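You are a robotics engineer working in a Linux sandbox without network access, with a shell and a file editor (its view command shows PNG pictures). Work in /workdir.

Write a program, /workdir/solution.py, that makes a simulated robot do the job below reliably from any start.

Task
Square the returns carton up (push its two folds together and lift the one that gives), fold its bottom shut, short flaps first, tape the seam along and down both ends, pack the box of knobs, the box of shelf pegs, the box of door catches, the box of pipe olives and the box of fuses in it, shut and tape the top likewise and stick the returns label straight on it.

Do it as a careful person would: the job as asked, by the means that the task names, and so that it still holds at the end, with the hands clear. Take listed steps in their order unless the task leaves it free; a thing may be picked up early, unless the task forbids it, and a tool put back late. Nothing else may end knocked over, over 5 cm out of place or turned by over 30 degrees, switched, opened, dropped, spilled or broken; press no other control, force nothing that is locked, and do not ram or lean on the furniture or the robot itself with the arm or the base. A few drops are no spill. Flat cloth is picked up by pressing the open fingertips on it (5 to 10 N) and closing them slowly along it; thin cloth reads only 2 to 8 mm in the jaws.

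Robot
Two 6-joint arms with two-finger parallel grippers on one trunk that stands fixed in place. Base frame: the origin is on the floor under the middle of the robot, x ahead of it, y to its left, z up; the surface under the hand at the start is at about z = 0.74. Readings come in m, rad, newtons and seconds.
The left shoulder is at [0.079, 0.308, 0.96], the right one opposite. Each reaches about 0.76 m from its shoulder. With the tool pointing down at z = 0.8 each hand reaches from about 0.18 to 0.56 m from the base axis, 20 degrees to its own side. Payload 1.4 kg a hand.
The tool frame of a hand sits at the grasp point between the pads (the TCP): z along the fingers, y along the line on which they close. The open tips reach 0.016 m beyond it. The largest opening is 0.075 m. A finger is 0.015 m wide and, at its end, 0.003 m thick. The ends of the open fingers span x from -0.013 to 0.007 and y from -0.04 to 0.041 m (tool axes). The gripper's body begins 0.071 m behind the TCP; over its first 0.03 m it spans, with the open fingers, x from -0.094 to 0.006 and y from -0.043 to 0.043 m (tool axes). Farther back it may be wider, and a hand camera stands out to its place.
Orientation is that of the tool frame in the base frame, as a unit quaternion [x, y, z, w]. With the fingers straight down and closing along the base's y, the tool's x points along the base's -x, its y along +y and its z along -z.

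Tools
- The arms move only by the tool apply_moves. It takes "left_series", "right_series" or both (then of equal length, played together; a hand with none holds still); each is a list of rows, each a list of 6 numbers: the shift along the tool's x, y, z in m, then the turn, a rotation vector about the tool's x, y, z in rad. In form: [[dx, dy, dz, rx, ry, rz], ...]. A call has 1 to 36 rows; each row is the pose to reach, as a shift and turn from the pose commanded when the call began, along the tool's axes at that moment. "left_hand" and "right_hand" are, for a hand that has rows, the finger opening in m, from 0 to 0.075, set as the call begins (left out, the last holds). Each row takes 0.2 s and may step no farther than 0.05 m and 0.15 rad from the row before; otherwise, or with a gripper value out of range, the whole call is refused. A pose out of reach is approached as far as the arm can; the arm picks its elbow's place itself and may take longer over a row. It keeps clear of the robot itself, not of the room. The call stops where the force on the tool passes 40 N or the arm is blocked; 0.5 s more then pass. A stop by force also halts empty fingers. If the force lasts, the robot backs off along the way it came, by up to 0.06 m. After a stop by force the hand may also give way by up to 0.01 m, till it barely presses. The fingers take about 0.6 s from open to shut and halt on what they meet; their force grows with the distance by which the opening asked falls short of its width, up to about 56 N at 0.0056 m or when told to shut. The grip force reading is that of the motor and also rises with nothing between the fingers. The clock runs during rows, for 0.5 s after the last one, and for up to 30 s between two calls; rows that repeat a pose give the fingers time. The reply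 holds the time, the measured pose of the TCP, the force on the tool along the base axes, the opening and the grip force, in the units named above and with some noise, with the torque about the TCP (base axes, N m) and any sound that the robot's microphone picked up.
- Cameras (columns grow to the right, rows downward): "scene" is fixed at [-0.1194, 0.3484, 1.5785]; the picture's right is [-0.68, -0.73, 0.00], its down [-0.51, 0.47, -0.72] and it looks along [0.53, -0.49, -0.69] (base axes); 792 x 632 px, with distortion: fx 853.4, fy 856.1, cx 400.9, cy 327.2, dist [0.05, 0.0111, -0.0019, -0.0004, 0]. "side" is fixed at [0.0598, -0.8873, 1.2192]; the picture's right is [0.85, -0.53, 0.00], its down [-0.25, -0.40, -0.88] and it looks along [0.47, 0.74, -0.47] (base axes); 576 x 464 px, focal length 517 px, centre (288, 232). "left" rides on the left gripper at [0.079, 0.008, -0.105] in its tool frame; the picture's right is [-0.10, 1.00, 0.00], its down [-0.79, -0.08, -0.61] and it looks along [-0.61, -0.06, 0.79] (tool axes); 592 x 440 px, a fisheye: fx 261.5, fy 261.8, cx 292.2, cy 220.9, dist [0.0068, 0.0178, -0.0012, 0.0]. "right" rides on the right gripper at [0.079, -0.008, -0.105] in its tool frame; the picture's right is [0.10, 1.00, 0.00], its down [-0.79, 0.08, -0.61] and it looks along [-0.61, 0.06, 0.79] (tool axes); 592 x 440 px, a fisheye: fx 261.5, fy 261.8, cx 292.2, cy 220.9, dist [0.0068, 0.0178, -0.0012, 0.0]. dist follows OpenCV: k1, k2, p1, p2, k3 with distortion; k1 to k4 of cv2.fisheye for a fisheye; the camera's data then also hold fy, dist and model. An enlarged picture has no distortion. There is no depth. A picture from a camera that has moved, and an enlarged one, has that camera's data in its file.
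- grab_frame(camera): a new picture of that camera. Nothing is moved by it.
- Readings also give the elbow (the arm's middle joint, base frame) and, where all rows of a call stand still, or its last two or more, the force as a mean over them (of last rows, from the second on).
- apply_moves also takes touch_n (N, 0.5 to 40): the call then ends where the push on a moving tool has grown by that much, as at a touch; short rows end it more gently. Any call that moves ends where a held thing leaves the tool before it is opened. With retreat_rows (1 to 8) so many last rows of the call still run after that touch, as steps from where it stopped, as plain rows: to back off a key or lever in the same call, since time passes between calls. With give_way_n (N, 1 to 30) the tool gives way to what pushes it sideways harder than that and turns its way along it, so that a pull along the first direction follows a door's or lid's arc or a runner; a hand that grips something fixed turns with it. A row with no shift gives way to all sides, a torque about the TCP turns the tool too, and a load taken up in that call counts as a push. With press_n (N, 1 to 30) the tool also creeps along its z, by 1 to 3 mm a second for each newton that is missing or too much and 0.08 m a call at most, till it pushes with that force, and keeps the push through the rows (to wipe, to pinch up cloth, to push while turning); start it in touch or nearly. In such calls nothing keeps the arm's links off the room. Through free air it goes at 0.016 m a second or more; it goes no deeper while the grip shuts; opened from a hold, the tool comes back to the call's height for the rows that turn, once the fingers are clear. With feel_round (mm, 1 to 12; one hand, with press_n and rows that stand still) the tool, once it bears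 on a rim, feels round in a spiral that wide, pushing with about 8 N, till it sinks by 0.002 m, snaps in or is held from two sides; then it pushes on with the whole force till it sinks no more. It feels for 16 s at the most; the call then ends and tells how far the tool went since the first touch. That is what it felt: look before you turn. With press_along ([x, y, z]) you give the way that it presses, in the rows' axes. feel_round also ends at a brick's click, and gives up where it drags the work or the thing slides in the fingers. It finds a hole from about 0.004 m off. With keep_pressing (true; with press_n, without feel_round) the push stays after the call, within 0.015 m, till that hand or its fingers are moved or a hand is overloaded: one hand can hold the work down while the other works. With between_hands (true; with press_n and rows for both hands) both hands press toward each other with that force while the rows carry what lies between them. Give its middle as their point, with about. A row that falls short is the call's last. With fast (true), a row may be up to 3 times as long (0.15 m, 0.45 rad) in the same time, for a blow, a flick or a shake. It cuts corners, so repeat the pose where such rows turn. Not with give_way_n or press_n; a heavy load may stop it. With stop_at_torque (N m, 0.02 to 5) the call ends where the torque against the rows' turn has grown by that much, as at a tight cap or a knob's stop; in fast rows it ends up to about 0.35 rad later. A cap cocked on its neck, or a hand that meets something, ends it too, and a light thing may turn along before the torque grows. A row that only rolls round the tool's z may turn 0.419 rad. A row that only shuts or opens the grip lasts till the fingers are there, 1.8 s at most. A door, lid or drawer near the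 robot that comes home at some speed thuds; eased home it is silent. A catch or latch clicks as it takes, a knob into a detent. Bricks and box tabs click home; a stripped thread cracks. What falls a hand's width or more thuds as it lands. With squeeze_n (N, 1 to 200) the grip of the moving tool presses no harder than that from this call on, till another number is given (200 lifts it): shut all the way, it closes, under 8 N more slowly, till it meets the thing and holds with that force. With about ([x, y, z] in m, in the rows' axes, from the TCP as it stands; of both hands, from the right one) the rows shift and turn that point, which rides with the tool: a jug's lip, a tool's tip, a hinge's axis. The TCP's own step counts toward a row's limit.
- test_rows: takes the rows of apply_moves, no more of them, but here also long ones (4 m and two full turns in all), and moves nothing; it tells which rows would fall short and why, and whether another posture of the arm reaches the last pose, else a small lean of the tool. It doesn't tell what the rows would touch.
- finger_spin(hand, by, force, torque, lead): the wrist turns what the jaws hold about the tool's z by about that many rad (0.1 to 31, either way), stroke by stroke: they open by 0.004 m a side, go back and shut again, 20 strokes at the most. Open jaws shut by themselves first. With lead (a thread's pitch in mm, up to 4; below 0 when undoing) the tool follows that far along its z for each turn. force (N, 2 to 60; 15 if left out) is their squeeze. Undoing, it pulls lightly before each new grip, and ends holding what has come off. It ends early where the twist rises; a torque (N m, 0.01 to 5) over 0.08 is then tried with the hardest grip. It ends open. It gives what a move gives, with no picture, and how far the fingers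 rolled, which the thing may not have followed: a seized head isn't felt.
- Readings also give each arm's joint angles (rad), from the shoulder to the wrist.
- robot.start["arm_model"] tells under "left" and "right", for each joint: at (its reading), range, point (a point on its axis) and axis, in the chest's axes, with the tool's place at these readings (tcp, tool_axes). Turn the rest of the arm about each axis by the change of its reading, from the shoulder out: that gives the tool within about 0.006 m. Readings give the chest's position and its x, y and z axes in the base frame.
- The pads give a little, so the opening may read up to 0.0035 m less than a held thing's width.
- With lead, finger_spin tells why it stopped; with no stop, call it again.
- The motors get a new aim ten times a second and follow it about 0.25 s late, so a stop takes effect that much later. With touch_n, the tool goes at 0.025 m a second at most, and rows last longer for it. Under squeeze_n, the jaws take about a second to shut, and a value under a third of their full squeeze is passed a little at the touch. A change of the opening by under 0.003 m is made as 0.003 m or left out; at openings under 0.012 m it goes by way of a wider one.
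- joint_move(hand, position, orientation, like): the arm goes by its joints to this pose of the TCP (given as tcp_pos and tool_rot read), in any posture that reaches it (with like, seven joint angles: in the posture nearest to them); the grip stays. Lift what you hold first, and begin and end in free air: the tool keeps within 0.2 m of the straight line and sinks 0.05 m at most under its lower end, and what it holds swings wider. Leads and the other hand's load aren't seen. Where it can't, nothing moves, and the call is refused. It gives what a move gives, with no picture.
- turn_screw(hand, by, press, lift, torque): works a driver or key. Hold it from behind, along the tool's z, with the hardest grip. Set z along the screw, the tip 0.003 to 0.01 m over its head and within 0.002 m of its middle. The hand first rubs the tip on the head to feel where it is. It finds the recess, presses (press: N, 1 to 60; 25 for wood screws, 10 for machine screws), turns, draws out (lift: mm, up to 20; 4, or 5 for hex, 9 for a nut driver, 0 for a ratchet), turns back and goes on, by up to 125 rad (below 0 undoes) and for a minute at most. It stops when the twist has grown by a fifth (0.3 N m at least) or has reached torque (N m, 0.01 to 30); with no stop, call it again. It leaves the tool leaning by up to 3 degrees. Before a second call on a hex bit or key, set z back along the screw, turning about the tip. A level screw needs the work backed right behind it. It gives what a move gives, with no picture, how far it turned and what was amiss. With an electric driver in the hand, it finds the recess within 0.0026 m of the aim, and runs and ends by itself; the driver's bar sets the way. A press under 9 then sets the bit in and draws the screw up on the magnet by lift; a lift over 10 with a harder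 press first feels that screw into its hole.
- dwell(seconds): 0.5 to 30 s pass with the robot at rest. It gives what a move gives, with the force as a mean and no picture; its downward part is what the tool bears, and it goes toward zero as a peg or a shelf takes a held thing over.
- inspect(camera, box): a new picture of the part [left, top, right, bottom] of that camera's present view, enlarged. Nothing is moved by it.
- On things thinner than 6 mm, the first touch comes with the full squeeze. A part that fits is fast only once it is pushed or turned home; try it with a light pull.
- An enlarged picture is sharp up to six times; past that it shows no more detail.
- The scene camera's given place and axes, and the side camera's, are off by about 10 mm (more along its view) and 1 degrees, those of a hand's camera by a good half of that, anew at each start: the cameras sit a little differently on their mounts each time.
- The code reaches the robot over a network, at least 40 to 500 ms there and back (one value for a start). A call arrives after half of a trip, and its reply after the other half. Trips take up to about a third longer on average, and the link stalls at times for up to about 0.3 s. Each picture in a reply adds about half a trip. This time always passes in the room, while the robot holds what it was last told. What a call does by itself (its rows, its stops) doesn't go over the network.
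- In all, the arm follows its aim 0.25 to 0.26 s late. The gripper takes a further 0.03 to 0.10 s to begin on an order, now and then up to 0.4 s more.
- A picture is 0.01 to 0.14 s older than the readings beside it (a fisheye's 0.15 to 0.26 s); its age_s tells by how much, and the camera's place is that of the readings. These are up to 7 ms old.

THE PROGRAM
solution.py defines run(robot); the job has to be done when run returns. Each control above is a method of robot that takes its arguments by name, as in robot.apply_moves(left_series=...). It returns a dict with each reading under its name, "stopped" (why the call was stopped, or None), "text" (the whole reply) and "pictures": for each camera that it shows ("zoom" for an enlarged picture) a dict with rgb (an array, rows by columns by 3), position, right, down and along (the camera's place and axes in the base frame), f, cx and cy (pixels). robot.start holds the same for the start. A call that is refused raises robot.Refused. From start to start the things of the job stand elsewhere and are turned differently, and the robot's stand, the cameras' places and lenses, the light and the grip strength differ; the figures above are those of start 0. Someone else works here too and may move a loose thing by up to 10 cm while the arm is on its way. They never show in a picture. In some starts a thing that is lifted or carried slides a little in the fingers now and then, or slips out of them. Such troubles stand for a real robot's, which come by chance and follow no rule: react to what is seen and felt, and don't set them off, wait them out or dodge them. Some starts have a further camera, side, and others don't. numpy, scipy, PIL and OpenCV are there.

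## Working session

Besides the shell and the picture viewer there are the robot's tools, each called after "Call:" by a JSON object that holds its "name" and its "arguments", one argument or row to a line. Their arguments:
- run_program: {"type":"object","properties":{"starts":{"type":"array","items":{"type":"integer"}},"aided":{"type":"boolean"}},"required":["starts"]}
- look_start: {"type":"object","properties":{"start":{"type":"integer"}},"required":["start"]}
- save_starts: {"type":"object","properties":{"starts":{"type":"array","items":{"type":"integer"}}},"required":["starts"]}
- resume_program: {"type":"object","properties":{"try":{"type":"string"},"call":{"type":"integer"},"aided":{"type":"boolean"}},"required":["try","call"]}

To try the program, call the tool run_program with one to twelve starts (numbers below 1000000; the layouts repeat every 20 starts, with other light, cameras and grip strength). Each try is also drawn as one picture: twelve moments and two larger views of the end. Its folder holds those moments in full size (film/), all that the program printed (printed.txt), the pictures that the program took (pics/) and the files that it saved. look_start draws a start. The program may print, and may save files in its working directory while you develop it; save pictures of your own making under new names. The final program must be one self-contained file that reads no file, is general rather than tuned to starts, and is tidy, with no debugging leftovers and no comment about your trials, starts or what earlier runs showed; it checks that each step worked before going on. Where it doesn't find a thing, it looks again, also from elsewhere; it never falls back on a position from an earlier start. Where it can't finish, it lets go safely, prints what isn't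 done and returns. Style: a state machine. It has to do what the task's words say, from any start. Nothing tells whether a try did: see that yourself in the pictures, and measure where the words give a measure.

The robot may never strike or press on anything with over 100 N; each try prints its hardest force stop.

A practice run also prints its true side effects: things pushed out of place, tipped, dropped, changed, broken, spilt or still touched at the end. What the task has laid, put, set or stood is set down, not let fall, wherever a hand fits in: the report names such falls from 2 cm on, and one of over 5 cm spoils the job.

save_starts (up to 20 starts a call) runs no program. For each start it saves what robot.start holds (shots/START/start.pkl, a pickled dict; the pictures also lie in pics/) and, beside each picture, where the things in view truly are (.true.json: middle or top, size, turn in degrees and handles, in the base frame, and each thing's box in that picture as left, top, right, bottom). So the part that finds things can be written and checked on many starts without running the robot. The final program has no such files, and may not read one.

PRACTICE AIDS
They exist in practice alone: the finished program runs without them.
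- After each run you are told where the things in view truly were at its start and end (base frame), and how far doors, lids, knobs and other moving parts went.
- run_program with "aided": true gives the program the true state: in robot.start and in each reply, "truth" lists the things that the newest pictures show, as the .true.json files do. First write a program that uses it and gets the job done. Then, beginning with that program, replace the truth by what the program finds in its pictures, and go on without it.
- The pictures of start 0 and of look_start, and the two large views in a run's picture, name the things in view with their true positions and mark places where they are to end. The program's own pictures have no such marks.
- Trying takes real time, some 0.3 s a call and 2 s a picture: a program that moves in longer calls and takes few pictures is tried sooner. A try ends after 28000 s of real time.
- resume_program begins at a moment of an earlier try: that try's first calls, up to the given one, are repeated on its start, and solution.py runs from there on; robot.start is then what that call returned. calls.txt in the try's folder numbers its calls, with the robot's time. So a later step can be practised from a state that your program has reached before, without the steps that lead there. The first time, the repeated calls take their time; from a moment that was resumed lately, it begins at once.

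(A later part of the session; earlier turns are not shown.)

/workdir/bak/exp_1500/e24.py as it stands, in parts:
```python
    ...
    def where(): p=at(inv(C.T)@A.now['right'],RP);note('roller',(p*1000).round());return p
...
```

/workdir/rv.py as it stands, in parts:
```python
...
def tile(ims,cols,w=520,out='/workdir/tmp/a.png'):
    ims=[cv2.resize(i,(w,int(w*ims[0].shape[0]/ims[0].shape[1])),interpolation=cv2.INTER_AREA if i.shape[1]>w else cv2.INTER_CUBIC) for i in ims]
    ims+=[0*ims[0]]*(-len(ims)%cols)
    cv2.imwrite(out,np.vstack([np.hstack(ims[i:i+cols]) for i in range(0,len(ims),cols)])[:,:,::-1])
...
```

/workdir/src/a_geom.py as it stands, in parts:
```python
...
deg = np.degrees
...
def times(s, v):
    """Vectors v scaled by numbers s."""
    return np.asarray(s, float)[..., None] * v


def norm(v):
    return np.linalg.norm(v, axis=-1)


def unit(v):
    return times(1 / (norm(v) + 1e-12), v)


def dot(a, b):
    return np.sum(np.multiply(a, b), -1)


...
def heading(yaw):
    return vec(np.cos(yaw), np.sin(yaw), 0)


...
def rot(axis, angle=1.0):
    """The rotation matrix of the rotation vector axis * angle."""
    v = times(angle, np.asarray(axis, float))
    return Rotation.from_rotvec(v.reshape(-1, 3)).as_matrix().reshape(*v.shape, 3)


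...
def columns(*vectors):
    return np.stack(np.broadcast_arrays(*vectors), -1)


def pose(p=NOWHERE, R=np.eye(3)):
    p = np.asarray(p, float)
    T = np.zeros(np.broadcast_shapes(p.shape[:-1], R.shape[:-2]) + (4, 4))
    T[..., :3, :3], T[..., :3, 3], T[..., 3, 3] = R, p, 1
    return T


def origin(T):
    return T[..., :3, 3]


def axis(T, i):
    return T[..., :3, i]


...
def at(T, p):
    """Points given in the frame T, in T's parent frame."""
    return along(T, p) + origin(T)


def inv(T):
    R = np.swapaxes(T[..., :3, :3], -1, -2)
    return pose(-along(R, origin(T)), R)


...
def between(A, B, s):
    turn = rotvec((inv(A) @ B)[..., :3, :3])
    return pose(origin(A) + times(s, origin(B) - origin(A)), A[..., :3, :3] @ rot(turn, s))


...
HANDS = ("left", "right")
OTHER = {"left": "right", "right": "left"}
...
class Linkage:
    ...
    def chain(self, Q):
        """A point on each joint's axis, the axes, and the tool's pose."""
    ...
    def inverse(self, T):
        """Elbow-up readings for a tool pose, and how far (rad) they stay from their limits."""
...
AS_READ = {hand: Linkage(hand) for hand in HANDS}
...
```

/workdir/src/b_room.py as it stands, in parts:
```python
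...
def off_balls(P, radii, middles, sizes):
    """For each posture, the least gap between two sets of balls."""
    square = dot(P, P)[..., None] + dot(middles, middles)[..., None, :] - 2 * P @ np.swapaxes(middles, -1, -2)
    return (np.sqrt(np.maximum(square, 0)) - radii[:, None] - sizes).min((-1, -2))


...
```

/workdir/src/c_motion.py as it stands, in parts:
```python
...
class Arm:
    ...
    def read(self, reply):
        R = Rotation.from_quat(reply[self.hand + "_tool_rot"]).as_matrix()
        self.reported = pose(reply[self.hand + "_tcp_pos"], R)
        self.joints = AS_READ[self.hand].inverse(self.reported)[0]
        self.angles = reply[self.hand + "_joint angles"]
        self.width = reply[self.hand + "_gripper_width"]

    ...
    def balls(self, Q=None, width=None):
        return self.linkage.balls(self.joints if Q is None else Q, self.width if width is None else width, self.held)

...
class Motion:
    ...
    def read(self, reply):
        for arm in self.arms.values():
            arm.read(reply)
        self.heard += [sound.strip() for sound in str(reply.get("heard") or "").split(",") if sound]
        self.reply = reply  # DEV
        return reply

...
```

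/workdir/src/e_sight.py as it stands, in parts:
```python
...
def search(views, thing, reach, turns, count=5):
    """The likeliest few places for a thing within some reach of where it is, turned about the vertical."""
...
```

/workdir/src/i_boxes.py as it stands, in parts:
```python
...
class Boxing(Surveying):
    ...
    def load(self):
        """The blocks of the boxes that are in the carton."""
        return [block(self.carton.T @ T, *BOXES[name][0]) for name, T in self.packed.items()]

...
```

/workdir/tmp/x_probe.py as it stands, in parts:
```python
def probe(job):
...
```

Call:
{"name": "run_program", "arguments": {
  "starts": [0,1]
}}

```text
start 0: the program ran to its end; ended at 59 s after 403 calls; force stops 0; side effects: none; picture: runs/052_start0/film.png
truly, at the start (base frame, m): returns carton middle [0.429, -0.235, 0.742], turned -83.0 degrees; box of knobs middle [0.407, -0.046, 0.758], turned 76.0 degrees; returns carton inside top [0.385, -0.24, 0.828], turned -83.0 degrees; box of shelf pegs middle [0.35, 0.102, 0.755], turned 19.0 degrees; box of door catches middle [0.514, 0.089, 0.757], turned -113.0 degrees; box of pipe olives middle [0.516, -0.035, 0.756], turned -37.0 degrees; box of fuses middle [0.399, 0.252, 0.754], turned -30.0 degrees; returns label middle [0.654, 0.06, 0.815], turned -97.0 degrees; returns carton left bottom flap middle [0.335, -0.211, 0.749], turned to 0.0 degrees (shut 90.0, open 0.0); returns carton front bottom flap middle [0.336, -0.246, 0.742], turned to 0.0 degrees (shut 90.0, open 0.0); returns carton left wall middle [0.425, -0.2, 0.749], turned to 2.0 degrees (shut 90.0, open 0.0); returns carton back bottom flap middle [0.357, -0.415, 0.752], turned to 0.0 degrees (shut 90.0,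 open 0.0); returns carton left top flap middle [0.514, -0.189, 0.749], turned to 0.0 degrees (shut 90.0, open 0.0); returns carton front top flap middle [0.522, -0.223, 0.742], turned to 0.0 degrees (shut 90.0, open 0.0); returns carton back wall middle [0.45, -0.403, 0.752], turned to 178.0 degrees (shut 90.0, open 0.0); returns carton right bottom flap middle [0.365, -0.449, 0.745], turned to -0.0 degrees (shut 90.0, open 0.0)
truly, at the end (base frame, m): returns carton middle [0.429, -0.235, 0.742], turned -83.0 degrees; box of knobs middle [0.407, -0.046, 0.758], turned 76.0 degrees; returns carton inside top [0.385, -0.24, 0.828], turned -83.0 degrees; box of shelf pegs middle [0.35, 0.102, 0.755], turned 19.0 degrees; box of door catches middle [0.514, 0.089, 0.757], turned -113.0 degrees; box of pipe olives middle [0.516, -0.035, 0.756], turned -37.0 degrees; box of fuses middle [0.399, 0.252, 0.754], turned -30.0 degrees; returns label middle [0.654, 0.06, 0.815], turned -97.0 degrees; returns carton left bottom flap middle [0.335, -0.211, 0.749], turned to 0.0 degrees (shut 90.0, open 0.0); returns carton front bottom flap middle [0.336, -0.246, 0.742], turned to 0.0 degrees (shut 90.0, open 0.0); returns carton left wall middle [0.425, -0.2, 0.749], turned to 2.0 degrees (shut 90.0, open 0.0); returns carton back bottom flap middle [0.357, -0.415, 0.752], turned to 0.0 degrees (shut 90.0, open 0.0); returns carton left top flap middle [0.514, -0.189, 0.749], turned to 0.0 degrees (shut 90.0, open 0.0); returns carton back wall middle [0.45, -0.403, 0.752], turned to 178.0 degrees (shut 90.0, open 0.0); returns carton front top flap middle [0.522, -0.223, 0.742], turned to 0.0 degrees (shut 90.0, open 0.0); returns carton right bottom flap middle [0.365,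 -0.449, 0.745], turned to -0.0 degrees (shut 90.0, open 0.0)
truly, parts that move: returns carton left bottom flap turns from 90 (shut) to 0 (open) degrees: 0 at the start, 0 to 0 on the way, 0 at the end; returns carton front bottom flap turns from 90 (shut) to 0 (open) degrees: 0 at the start, 0 to 0 on the way, 0 at the end; returns carton left wall turns from 90 (shut) to 0 (open) degrees: 2 at the start, 2 to 2 on the way, 2 at the end; returns carton back bottom flap turns from 90 (shut) to 0 (open) degrees: 0 at the start, 0 to 0 on the way, 0 at the end; returns carton left top flap turns from 90 (shut) to 0 (open) degrees: 0 at the start, 0 to 0 on the way, 0 at the end; returns carton front top flap turns from 90 (shut) to 0 (open) degrees: 0 at the start, 0 to 0 on the way, 0 at the end; returns carton back wall turns from 90 (shut) to 0 (open) degrees: 178 at the start, 178 to 178 on the way, 178 at the end; returns carton right bottom flap turns from 90 (shut) to 0 (open) degrees: -0 at the start, -0 to -0 on the way, -0 at the end

start 1: the program ran to its end; ended at 48 s after 403 calls; force stops 0; side effects: none; picture: runs/052_start1/film.png
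truly, at the start (base frame, m): returns carton middle [0.477, -0.344, 0.742], turned -82.0 degrees; box of knobs middle [0.54, -0.133, 0.758], turned 134.0 degrees; returns carton inside top [0.433, -0.35, 0.828], turned -82.0 degrees; box of shelf pegs middle [0.439, 0.0, 0.755], turned -162.0 degrees; box of door catches middle [0.485, 0.133, 0.757], turned -170.0 degrees; box of pipe olives middle [0.576, -0.022, 0.756], turned -120.0 degrees; box of fuses middle [0.682, -0.095, 0.754], turned -15.0 degrees; returns label middle [0.671, 0.045, 0.815], turned -76.0 degrees; returns carton left bottom flap middle [0.383, -0.321, 0.749], turned to 0.0 degrees (shut 90.0, open 0.0); returns carton front bottom flap middle [0.384, -0.357, 0.742], turned to 0.0 degrees (shut 90.0, open 0.0); returns carton left wall middle [0.472, -0.309, 0.749], turned to 2.0 degrees (shut 90.0, open 0.0); returns carton back bottom flap middle [0.407, -0.525, 0.752], turned to 0.0 degrees (shut 90.0, open 0.0); returns carton left top flap middle [0.561, -0.297, 0.749], turned to 0.0 degrees (shut 90.0, open 0.0); returns carton front top flap middle [0.57, -0.331, 0.742], turned to 0.0 degrees (shut 90.0, open 0.0); returns carton right bottom flap middle [0.416, -0.559, 0.745], turned to -0.0 degrees (shut 90.0, open 0.0); returns carton back wall middle [0.5, -0.512, 0.752], turned to 178.0 degrees (shut 90.0, open 0.0)
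truly, at the end (base frame, m): returns carton middle [0.477, -0.344, 0.742], turned -82.0 degrees; box of knobs middle [0.54, -0.133, 0.758], turned 134.0 degrees; returns carton inside top [0.433, -0.35, 0.828], turned -82.0 degrees; box of shelf pegs middle [0.439, 0.0, 0.755], turned -162.0 degrees; box of door catches middle [0.485, 0.133, 0.757], turned -170.0 degrees; box of pipe olives middle [0.576, -0.022, 0.756], turned -120.0 degrees; box of fuses middle [0.682, -0.095, 0.754], turned -15.0 degrees; returns label middle [0.671, 0.045, 0.815], turned -76.0 degrees; returns carton left bottom flap middle [0.383, -0.321, 0.749], turned to 0.0 degrees (shut 90.0, open 0.0); returns carton front bottom flap middle [0.384, -0.357, 0.742], turned to 0.0 degrees (shut 90.0, open 0.0); returns carton left wall middle [0.472, -0.309, 0.749], turned to 2.0 degrees (shut 90.0, open 0.0); returns carton left top flap middle [0.561, -0.297, 0.749], turned to 0.0 degrees (shut 90.0, open 0.0); returns carton front top flap middle [0.57, -0.331, 0.742], turned to 0.0 degrees (shut 90.0, open 0.0); returns carton back bottom flap middle [0.407, -0.525, 0.752], turned to 0.0 degrees (shut 90.0, open 0.0); returns carton back wall middle [0.5, -0.512, 0.752], turned to 178.0 degrees (shut 90.0, open 0.0); returns carton right bottom flap middle [0.416, -0.559, 0.745], turned to -0.0 degrees (shut 90.0, open 0.0)
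truly, parts that move: returns carton left bottom flap turns from 90 (shut) to 0 (open) degrees: 0 at the start, 0 to 0 on the way, 0 at the end; returns carton front bottom flap turns from 90 (shut) to 0 (open) degrees: 0 at the start, 0 to 0 on the way, 0 at the end; returns carton left wall turns from 90 (shut) to 0 (open) degrees: 2 at the start, 2 to 2 on the way, 2 at the end; returns carton back bottom flap turns from 90 (shut) to 0 (open) degrees: 0 at the start, 0 to 0 on the way, 0 at the end; returns carton left top flap turns from 90 (shut) to 0 (open) degrees: 0 at the start, 0 to 0 on the way, 0 at the end; returns carton front top flap turns from 90 (shut) to 0 (open) degrees: 0 at the start, 0 to 0 on the way, 0 at the end; returns carton right bottom flap turns from 90 (shut) to 0 (open) degrees: -0 at the start, -0 to -0 on the way, -0 at the end; returns carton back wall turns from 90 (shut) to 0 (open) degrees: 178 at the start, 178 to 178 on the way, 178 at the end
```

```bash
cd /workdir && head -c 2500 runs/052_start0/trace.txt; cat > tmp/p1.py <<'E'
from rv import *
D=[d for s in (0,1) for d in pickle.load(open(f'runs/052_start{s}/probe.pkl','rb'))]
import collections
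print(collections.Counter(re.sub(r'[-\d.]+','N',m) for d in D for m in re.findall(r'row \d+: [^;)]*',d['text'])).most_common(12))
E
./py tmp/p1.py
```

```text
{'stopped': None, 'text': 'right hand would fall short: row 18, 19, 20, 21, 22 (row 18: the arm would meet the other arm; short by 0.009 m and 0.0 rad; another posture of the arm reaches the last pose)', 'right hand would fall short': 'row 18, 19, 20, 21, 22 (row 18: the arm would meet the other arm; short by 0.009 m and 0.0 rad; another posture of the arm reaches the last pose)'}
{'stopped': None, 'text': 'right hand would fall short: row 16, 17, 18, 19, 20, 21, 22 (row 16: the arm would meet the other arm; short by 0.011 m and 0.0 rad; no clear posture reaches the last pose from here)', 'right hand would fall short': 'row 16, 17, 18, 19, 20, 21, 22 (row 16: the arm would meet the other arm; short by 0.011 m and 0.0 rad; no clear posture reaches the last pose from here)'}
{'stopped': None, 'text': 'right hand would fall short: row 20, 21, 22 (row 20: the arm would meet the other arm; short by 0.01 m and 0.0 rad; another posture of the arm reaches the last pose)', 'right hand would fall short': 'row 20, 21, 22 (row 20: the arm would meet the other arm; short by 0.01 m and 0.0 rad; another posture of the arm reaches the last pose)'}
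400 183.03304147720337
[('row N: the arm would meet the other arm', 541), ('row N: the arm is stretched', 2)]
```

```bash
cd /workdir && cat > tmp/p1.py <<'E'
from rv import *
D=[d for s in (0,1) for d in pickle.load(open(f'runs/052_start{s}/probe.pkl','rb'))]
R=[]
for d in D:
    m=re.search(r'(left|right) hand would fall short: row (\d+)[^(]*\(row \d+: the arm would meet the other arm; short by ([\d.]+) m and ([\d.]+) rad',d['text'])
    mv=d['mover'];P=d['poses'][mv];S=d['poses'][OTHER[mv]][-1]
    if m:
        k=int(m.group(2))-1
        if k<7: R.append(None);continue
        T=between(P[k],P[k-1],np.clip(float(m.group(3))/0.01-0.1,0,1));hit=True
    else: T=P[-1];hit=False
    R.append(dict(hit=hit,q={mv:AS_READ[mv].inverse(T)[0],OTHER[mv]:AS_READ[OTHER[mv]].inverse(S)[0]},sh=float(m.group(3)) if m else 0,who=m.group(1)==mv if m else None))
print(sum(r is None for r in R));R=[r for r in R if r]
pickle.dump(R,open('tmp/probe.pkl','wb'))
names=['up']*5+['elb']+['fore']*5+['wr']*2+['body']*3+['cam']*3+['body']*4+['fing']*12
import collections
C=collections.defaultdict(list)
for r in R:
    L,Rr=[AS_READ[h].balls(r['q'][h],0.02) for h in HANDS]
    d=norm(L[0][:,None]-Rr[0])-L[1][:,None]-Rr[1];i,j=np.unravel_index(np.argmin(d),d.shape)
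    C[(r['hit'],*sorted((names[i],names[j])))].append(d.min())
for k,v in sorted(C.items()): print(k,len(v),(1000*np.percentile(v,[0,10,50,90,100])).round())
print(collections.Counter(r['sh'] for r in R),collections.Counter(r['who'] for r in R))
E
./py tmp/p1.py
```

```text
0
(False, 'body', 'body') 19 [-37. -35. -30. -23. -21.]
(False, 'body', 'cam') 25 [-40. -39. -30. -24. -22.]
(False, 'body', 'fing') 64 [-36. -29. -22. -16. -12.]
(False, 'body', 'fore') 8 [-37.  -4.  47.  59.  63.]
(False, 'body', 'up') 1 [103. 103. 103. 103. 103.]
(False, 'body', 'wr') 1 [97. 97. 97. 97. 97.]
(False, 'cam', 'cam') 16 [-44. -41. -33. -24. -20.]
(False, 'cam', 'elb') 4 [71. 71. 76. 84. 86.]
(False, 'cam', 'fing') 55 [-40. -33. -23. -13.  -4.]
(False, 'cam', 'fore') 3 [ 7.  7. 10. 67. 82.]
(False, 'cam', 'up') 1 [91. 91. 91. 91. 91.]
(False, 'elb', 'fing') 2 [ 46.  51.  73.  95. 100.]
(False, 'fing', 'fing') 32 [-31. -22. -12.  -4.  17.]
(False, 'fing', 'fore') 14 [-27.   9.  22.  73. 123.]
(False, 'fing', 'wr') 2 [13. 16. 29. 42. 45.]
(False, 'fore', 'fore') 1 [36. 36. 36. 36. 36.]
(False, 'fore', 'wr') 10 [ 1.  8. 22. 45. 46.]
(False, 'up', 'wr') 1 [46. 46. 46. 46. 46.]
(True, 'body', 'body') 29 [-35. -31.  -4.   7.  12.]
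(True, 'body', 'cam') 10 [-37. -24. -17. -10.  -4.]
(True, 'body', 'elb') 5 [ 2. 19. 55. 72. 80.]
(True, 'body', 'fing') 36 [-32. -22.  -8.   2.   4.]
(True, 'body', 'fore') 38 [-18.   3.  16.  35.  60.]
(True, 'body', 'up') 2 [-7. -6. -3.  0.  1.]
(True, 'body', 'wr') 59 [-11.  -4.   4.  12.  24.]
(True, 'cam', 'cam') 3 [-34. -32. -25. -20. -18.]
(True, 'cam', 'elb') 11 [12. 14. 28. 46. 51.]
(True, 'cam', 'fing') 5 [-22. -21. -18. -11.  -8.]
(True, 'cam', 'fore') 34 [-37. -12.   1.  38.  60.]
(True, 'cam', 'up') 3 [-18. -15.  -2.   1.   2.]
(True, 'cam', 'wr') 58 [-22. -15.  -6.   4.  16.]
(True, 'elb', 'fing') 14 [14. 16. 28. 56. 59.]
(True, 'elb', 'fore') 1 [51. 51. 51. 51. 51.]
(True, 'elb', 'wr') 2 [34. 34. 37. 40. 41.]
(True, 'fing', 'fing') 1 [-15. -15. -15. -15. -15.]
(True, 'fing', 'fore') 91 [-26.  -7.  12.  43.  67.]
(True, 'fing', 'up') 2 [-4. -4. -3. -2. -2.]
(True, 'fing', 'wr') 70 [-8. -4.  5. 11. 13.]
(True, 'fore', 'fore') 2 [14. 15. 18. 21. 22.]
(True, 'fore', 'wr') 53 [-29.  -6.  11.  22.  48.]
(True, 'up', 'wr') 3 [-2. -0.  5.  7.  8.]
(True, 'wr', 'wr') 9 [-5. -1.  5. 12. 12.]
Counter({0: 259, 0.004: 72, 0.011: 70, 0.006: 58, 0.009: 57, 0.01: 56, 0.005: 54, 0.012: 50, 0.007: 46, 0.008: 45, 0.013: 31, 0.003: 2}) Counter({True: 541, None: 259})
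```

```bash
cd /workdir && cat > tmp/p2.py <<'E'
from rv import *
from scipy.optimize import least_squares
R=pickle.load(open('tmp/probe.pkl','rb'))
hit=np.array([r['hit'] for r in R])
def frames(h):
    Q=np.array([r['q'][h] for r in R]);P,A,T=AS_READ[h].chain(Q)
    sh,el,wr,ce=[P[:,i] for i in range(1,5)];ac=A[:,1]
    def fr(o,x): x=unit(x);return pose(o,columns(x,ac,np.cross(x,ac)))
    a=Q[:,1]+Q[:,2];link=times(np.sin(a),heading(Q[:,0]))+times(np.cos(a),Z)
    z=axis(T,2);un=A[:,4]
    return [fr(sh,el-sh),fr(el,link),fr(wr,ce-wr),pose(ce,columns(z,np.cross(un,z),un)),T]
F={h:frames(h) for h in HANDS}
print(at(inv(F['left'][1][0]),origin(F['left'][2][0])))
# capsules: frame, a, b, r
init=[(0,(0,0,0),(0.264,0,0),0.04),(1,(0.03,0,0.03),(0.22,0,0.06),0.06),(2,(0,0,0),(0.07,0,0.03),0.04),(3,(0,0,0),(0.04,0,0),0.04),(4,(-0.044,0,-0.12),(-0.044,0,-0.08),0.04)]
def segd(a,b,c,d):
    s=np.linspace(0,1,25)[:,None,None];P=a+s*(b-a);e=d-c
    t=np.clip(dot(P-c,e)/(dot(e,e)+1e-12),0,1);return norm(P-c-times(t,e)).min(0)
def gaps(p):
    p=p.reshape(-1,7);C={h:[(at(F[h][k[0]],v[:3]),at(F[h][k[0]],v[3:6]),v[6]) for k,v in zip(init,p)] for h in HANDS}
    return np.array([[segd(a,b,c,d)-r-s for c,d,s in C['right']] for a,b,r in C['left']])
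p0=np.array([[*a,*b,r] for _,a,b,r in init]).ravel()
def res(p):
    g=gaps(p).min((0,1));return np.concatenate([np.where(hit,g,np.minimum(g,0))/0.004,(p-p0)/0.03])
s=least_squares(res,p0,loss='soft_l1',max_nfev=40)
print(s.x.reshape(-1,7).round(3));G=gaps(s.x);g=G.min((0,1))
print((1000*np.percentile(g[hit],[0,5,25,50,75,95,100])).round(1),(1000*np.percentile(g[~hit],[0,5,25])).round(1))
import collections
print(collections.Counter(tuple(sorted(np.unravel_index(np.argmin(G[...,i]),(len(init),)*2))) for i in np.flatnonzero(hit)))
E
time ./py tmp/p2.py
```

```text
[0.24496544 0.         0.0599731 ]
[[-0.029 -0.023  0.011  0.324  0.039  0.006  0.047]
 [ 0.013 -0.03   0.049  0.255  0.002  0.066  0.048]
 [ 0.07   0.004  0.005  0.068 -0.     0.069  0.038]
 [ 0.108  0.05  -0.013  0.105 -0.051 -0.022  0.009]
 [ 0.098  0.002 -0.13  -0.004 -0.002  0.021  0.003]]
[-45.7 -13.4  -4.    0.7   6.3  22.6  39.3] [-25.2  -7.5  -0.4]
Counter({(np.int64(2), np.int64(4)): 130, (np.int64(1), np.int64(4)): 128, (np.int64(1), np.int64(2)): 74, (np.int64(2), np.int64(3)): 72, (np.int64(1), np.int64(3)): 43, (np.int64(2), np.int64(2)): 34, (np.int64(0), np.int64(4)): 25, (np.int64(0), np.int64(2)): 10, (np.int64(0), np.int64(3)): 9, (np.int64(3), np.int64(4)): 7, (np.int64(1), np.int64(1)): 7, (np.int64(4), np.int64(4)): 2})
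real	0m34.613s
user	0m34.530s
sys	0m0.036s
```

```bash
cd /workdir && cat > tmp/p3.py <<'E'
exec(open('tmp/p2.py').read().split('# capsules')[0])
B={h:AS_READ[h].balls(np.array([r['q'][h] for r in R]),0.02) for h in HANDS}
sel=np.arange(11,35)
# other arm's hand balls in this arm's forearm frame
PP=np.concatenate([at(inv(F[h][1])[:,None],B[OTHER[h]][0][:,sel]) for h in HANDS],1);rr=np.tile(B['left'][1][sel],2)
rest=np.minimum(*[off_balls(B[h][0][:,sel],B[h][1][sel],B[OTHER[h]][0][:,[0,1,2,3,4,11,12]],B[h][1][[0,1,2,3,4,11,12]]) for h in HANDS])
def cap(p,P):
    a,b=p[:3],p[3:6];e=b-a;t=np.clip(dot(P-a,e)/dot(e,e),0,1);return norm(P-a-times(t,e))-p[6]
def box(p,P):
    d=np.abs((P-p[:3])@rot(p[3:6]))-p[6:9];return norm(np.maximum(d,0))+np.minimum(d.max(-1),0)-p[9]
for f,p0 in ((cap,[0.03,0,0.03,0.22,0,0.06,0.06]),(box,[0.12,0,0.04,0,-0.2,0,0.15,0.045,0.06,0.005])):
    def G(p): return (f(p,PP)-rr).min(1)
    def res(p):
        g=np.minimum(G(p),rest-0.003);return np.concatenate([np.where(hit,g,np.minimum(g,0))/0.004,(p-p0)/0.1])
    s=least_squares(res,np.array(p0,float),loss='cauchy');g=G(s.x);own=hit&(rest>0.02)
    print(s.x.round(3),s.cost,own.sum(),(1000*np.percentile(g[own],[0,5,25,50,75,95,100])).round(1),(1000*np.percentile(g[~hit],[0,2,5])).round(1))
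k=np.argmin(cap(np.array([0.03,0,0.03,0.22,0,0.06,0.06]),PP)-rr,1);P=PP[np.arange(len(k)),k];r=rr[k]
im=np.full((800,1300,3),255,np.uint8)
for p,q,o,hh in zip(P,r,own,hit):
    if not(o or not hh): continue
    c=(255,0,0) if hh else (0,160,0)
    if abs(p[1])<0.035: cv2.circle(im,(int(250+1800*p[0]),int(450-1800*p[2])),int(1800*q),c,1)
    if -0.03<p[0]<0.1: cv2.circle(im,(int(1050+1800*p[1]),int(250-1800*p[2])+50),int(1800*q),c,1)
    if 0.1<p[0]<0.22: cv2.circle(im,(int(1050+1800*p[1]),int(700-1800*p[2])),int(1800*q),c,1)
for p in ((250,450),(250+441,450-108),(1050,300),(1050,700)): cv2.circle(im,p,5,(0,0,0),-1)
cv2.imwrite('tmp/a.png',im[:,:,::-1])
E
time ./py tmp/p3.py
```

```text
[0.24496544 0.         0.0599731 ]
[ 0.004 -0.006  0.067  0.299  0.     0.057  0.044] 426.5417047451009 276 [-32.3 -14.7  -4.4   2.7  14.9  38.2  52.3] [-15.    2.4   6.6]
[ 0.112  0.001  0.045 -0.013 -0.171  0.011  0.21   0.096  0.094 -0.057] 438.8998658818845 276 [-37.6 -17.   -4.7   2.4  16.3  38.2  70.9] [-29.7  -3.4   3.5]
real	0m1.725s
user	0m1.656s
sys	0m0.049s
```

View /workdir/tmp/a.png

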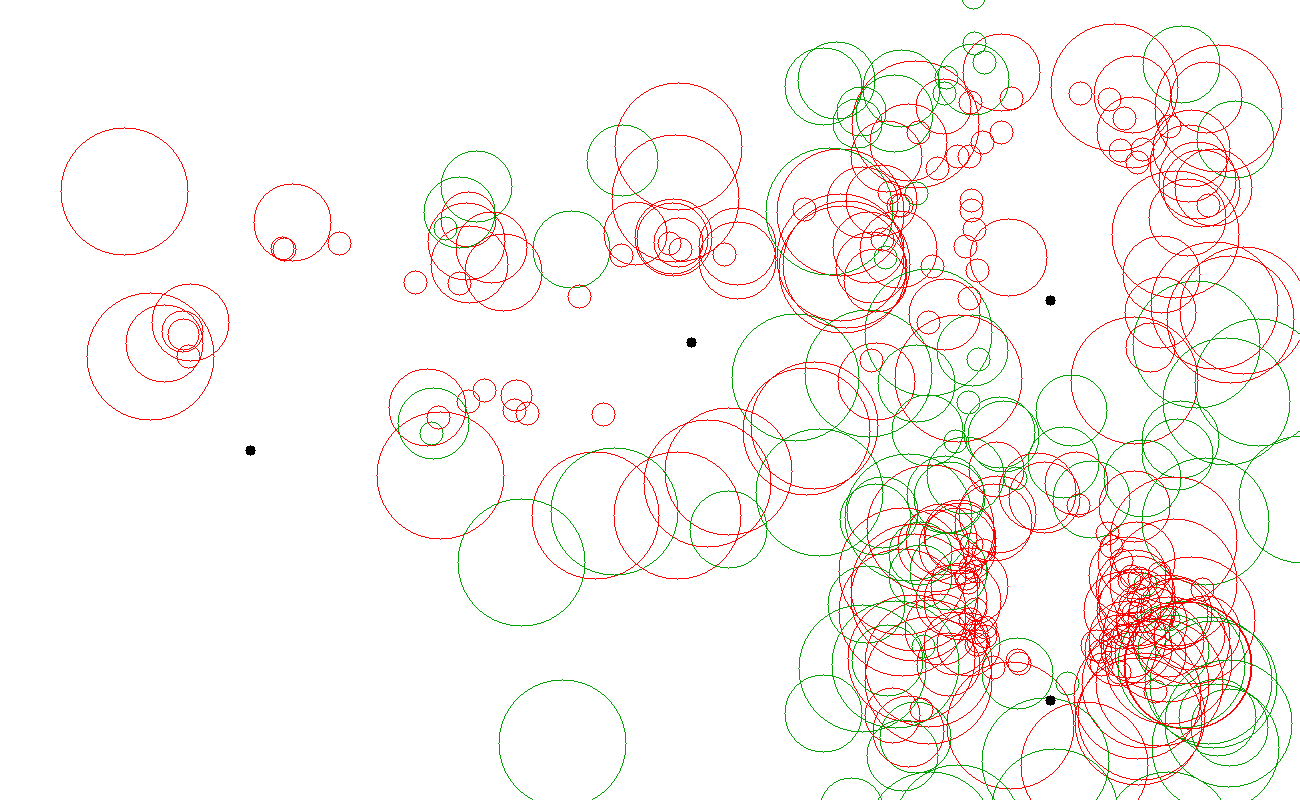

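```bash
cd /workdir && cat > tmp/p4.py <<'E'
exec(open('tmp/p3.py').read().split('def cap')[0])
tube=np.array([(x,0,0.06,0.036) for x in np.linspace(0.1,0.245,6)])
def G(b): return (norm(PP[:,:,None]-b[:,:3])-rr[:,None]-b[:,3]).min((1,2))
g=np.minimum(G(np.vstack([tube,[(0,0,0,0.042)]])),rest)
odd=np.flatnonzero(hit&(g>0.02))
for i in odd[np.argsort(-g[odd])][:45]:
    d=norm(PP[i]-(0.02,0,0.05))-rr;k=np.argmin(d);print(round(g[i],3),(1000*PP[i,k]).round(),rr[k],sel[k%24],HANDS[k//24],round(d[k],3),deg(R[i]['q'][HANDS[k//24]][2]).round())
E
./py tmp/p4.py
```

```text
[0.24496544 0.         0.0599731 ]
0.085 [-69.  34. 144.] 0.036 13 left 0.098 90.0
0.067 [ 25. -73.  93.] 0.007 33 left 0.078 113.0
0.065 [ -1.  87. 113.] 0.02 20 right 0.089 61.0
0.06 [ -7. -59. 108.] 0.016 27 left 0.071 49.0
0.059 [49. 88. 53.] 0.007 34 right 0.086 64.0
0.059 [ -4.  41. 101.] 0.007 33 right 0.063 137.0
0.058 [ 19.  33. 111.] 0.007 34 right 0.063 91.0
0.058 [  6. -89.  59.] 0.007 34 left 0.084 56.0
0.058 [  53. -104.   40.] 0.02 20 left 0.089 91.0
0.056 [ 18. -22. 112.] 0.007 34 left 0.059 59.0
0.056 [  24. -127.   36.] 0.036 11 left 0.091 76.0
0.055 [  -6. -104.   54.] 0.02 19 left 0.087 43.0
0.055 [  42. -116.   49.] 0.036 11 left 0.082 111.0
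0.053 [  43. -126.   37.] 0.036 11 left 0.093 75.0
0.053 [  53. -107.   45.] 0.018 24 left 0.094 62.0
0.052 [  16. -126.   53.] 0.036 11 left 0.09 56.0
0.051 [-10.  78.  84.] 0.022 16 right 0.069 88.0
0.051 [  72. -113.   20.] 0.036 11 left 0.092 92.0
0.051 [-17.  52.  83.] 0.007 34 right 0.065 72.0
0.05 [ -7. -84.  52.] 0.007 34 left 0.081 47.0
0.048 [-21. -52.  79.] 0.007 34 left 0.065 109.0
0.047 [  31. -101.   29.] 0.02 19 left 0.083 42.0
0.047 [ 23. -27. 126.] 0.022 16 left 0.059 96.0
0.047 [48. 91. 62.] 0.022 16 right 0.074 120.0
0.046 [-20.  77.  76.] 0.022 16 right 0.069 114.0
0.046 [ 62. 107.  -6.] 0.036 11 right 0.092 107.0
0.045 [43. 66. 96.] 0.007 34 right 0.077 80.0
0.045 [  52. -115.   17.] 0.036 11 left 0.088 131.0
0.044 [-23.  46.  93.] 0.02 19 right 0.056 120.0
0.044 [ 29. -93.  34.] 0.007 34 left 0.088 41.0
0.044 [ 79.  75. -15.] 0.018 23 right 0.097 40.0
0.043 [ 244. -135.   -1.] 0.036 11 left 0.23 75.0
0.043 [-24.  84.  62.] 0.022 16 right 0.074 62.0
0.042 [-9. 82. 66.] 0.022 16 right 0.067 54.0
0.042 [34. 98. 77.] 0.02 19 right 0.083 68.0
0.041 [ 31.  46. 114.] 0.022 16 right 0.058 96.0
0.041 [237. 130.   1.] 0.036 11 right 0.222 89.0
0.041 [   7. -116.   24.] 0.036 11 left 0.084 53.0
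0.041 [ 59. -65.  19.] 0.007 34 left 0.075 89.0
0.041 [  39. -102.   43.] 0.014 25 left 0.09 49.0
0.04 [ 32. -76. 107.] 0.02 19 left 0.076 105.0
0.04 [286.  78. 175.] 0.018 24 right 0.286 93.0
0.04 [301. 132. 132.] 0.036 12 right 0.285 73.0
0.039 [ 38.  94. 107.] 0.036 13 right 0.075 121.0
0.039 [282.  30. -53.] 0.007 34 right 0.276 75.0
```

```bash
cd /workdir && cat > tmp/p4.py <<'E'
exec(open('tmp/p2.py').read().split('# capsules')[0])
B={h:AS_READ[h].balls(np.array([r['q'][h] for r in R]),0.02) for h in HANDS}
# link, x, y(sym), z, r
init=np.array([(0,0.13,0,0,0.04),(0,0.2,0,0,0.04),(0,0.264,0.0,0,0.042),(1,0.02,0.035,0.055,0.055),(1,0.085,0,0.06,0.036),(1,0.12,0,0.06,0.033),(1,0.155,0,0.06,0.033),(1,0.19,0,0.06,0.033),(1,0.245,0.01,0.06,0.04),
 (2,0.074,0,0.062,0.04),(2,0.037,0.0,0.03,0.036),(3,0,0,0,0.04),(3,0.038,0,0,0.034)])
p0=init[:,1:].ravel();L=init[:,0].astype(int)
def balls(p,h):
    p=p.reshape(-1,4);return np.stack([at(F[h][l],v[:3]*(1,s,1)) for l,v in zip(L,p) for s in (1,-1)],1),np.repeat(p[:,3],2)
def gaps(p):
    A={h:balls(p,h) for h in HANDS};n=2*11
    return np.minimum(*[off_balls(A[h][0][:,:n],A[h][1][:n],np.concatenate([A[OTHER[h]][0],B[OTHER[h]][0][:,15:]],1),np.append(A[OTHER[h]][1],B[h][1][15:])) for h in HANDS])
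def res(p):
    g=gaps(p);return np.concatenate([np.where(hit,g,np.minimum(g,0))/0.004,(p-p0)/0.012])
s=least_squares(res,p0+0.001,loss='soft_l1',max_nfev=25)
print(np.column_stack([L,s.x.reshape(-1,4)]).round(3));g=gaps(s.x)
print((1000*np.percentile(g[hit],[0,5,25,50,75,95,99,100])).round(1),(1000*np.percentile(g[~hit],[0,5,25])).round(1))
E
time ./py tmp/p4.py
```

```text
[0.24496544 0.         0.0599731 ]
[[ 0.     0.128  0.002 -0.001  0.043]
 [ 0.     0.201  0.003  0.001  0.043]
 [ 0.     0.266  0.003 -0.002  0.05 ]
 [ 1.     0.027  0.035  0.051  0.05 ]
 [ 1.     0.086  0.003  0.063  0.036]
 [ 1.     0.118  0.001  0.059  0.034]
 [ 1.     0.156  0.002  0.063  0.035]
 [ 1.     0.191  0.001  0.056  0.04 ]
 [ 1.     0.246  0.01   0.06   0.044]
 [ 2.     0.069 -0.     0.062  0.039]
 [ 2.     0.054  0.     0.008  0.045]
 [ 3.    -0.004  0.    -0.     0.031]
 [ 3.     0.039  0.    -0.     0.033]]
[-24.9 -12.8  -3.9  -0.1   3.8  10.7  14.2  61. ] [-12.9   3.6  19.9]
real	0m20.590s
user	0m17.241s
sys	0m3.342s
```

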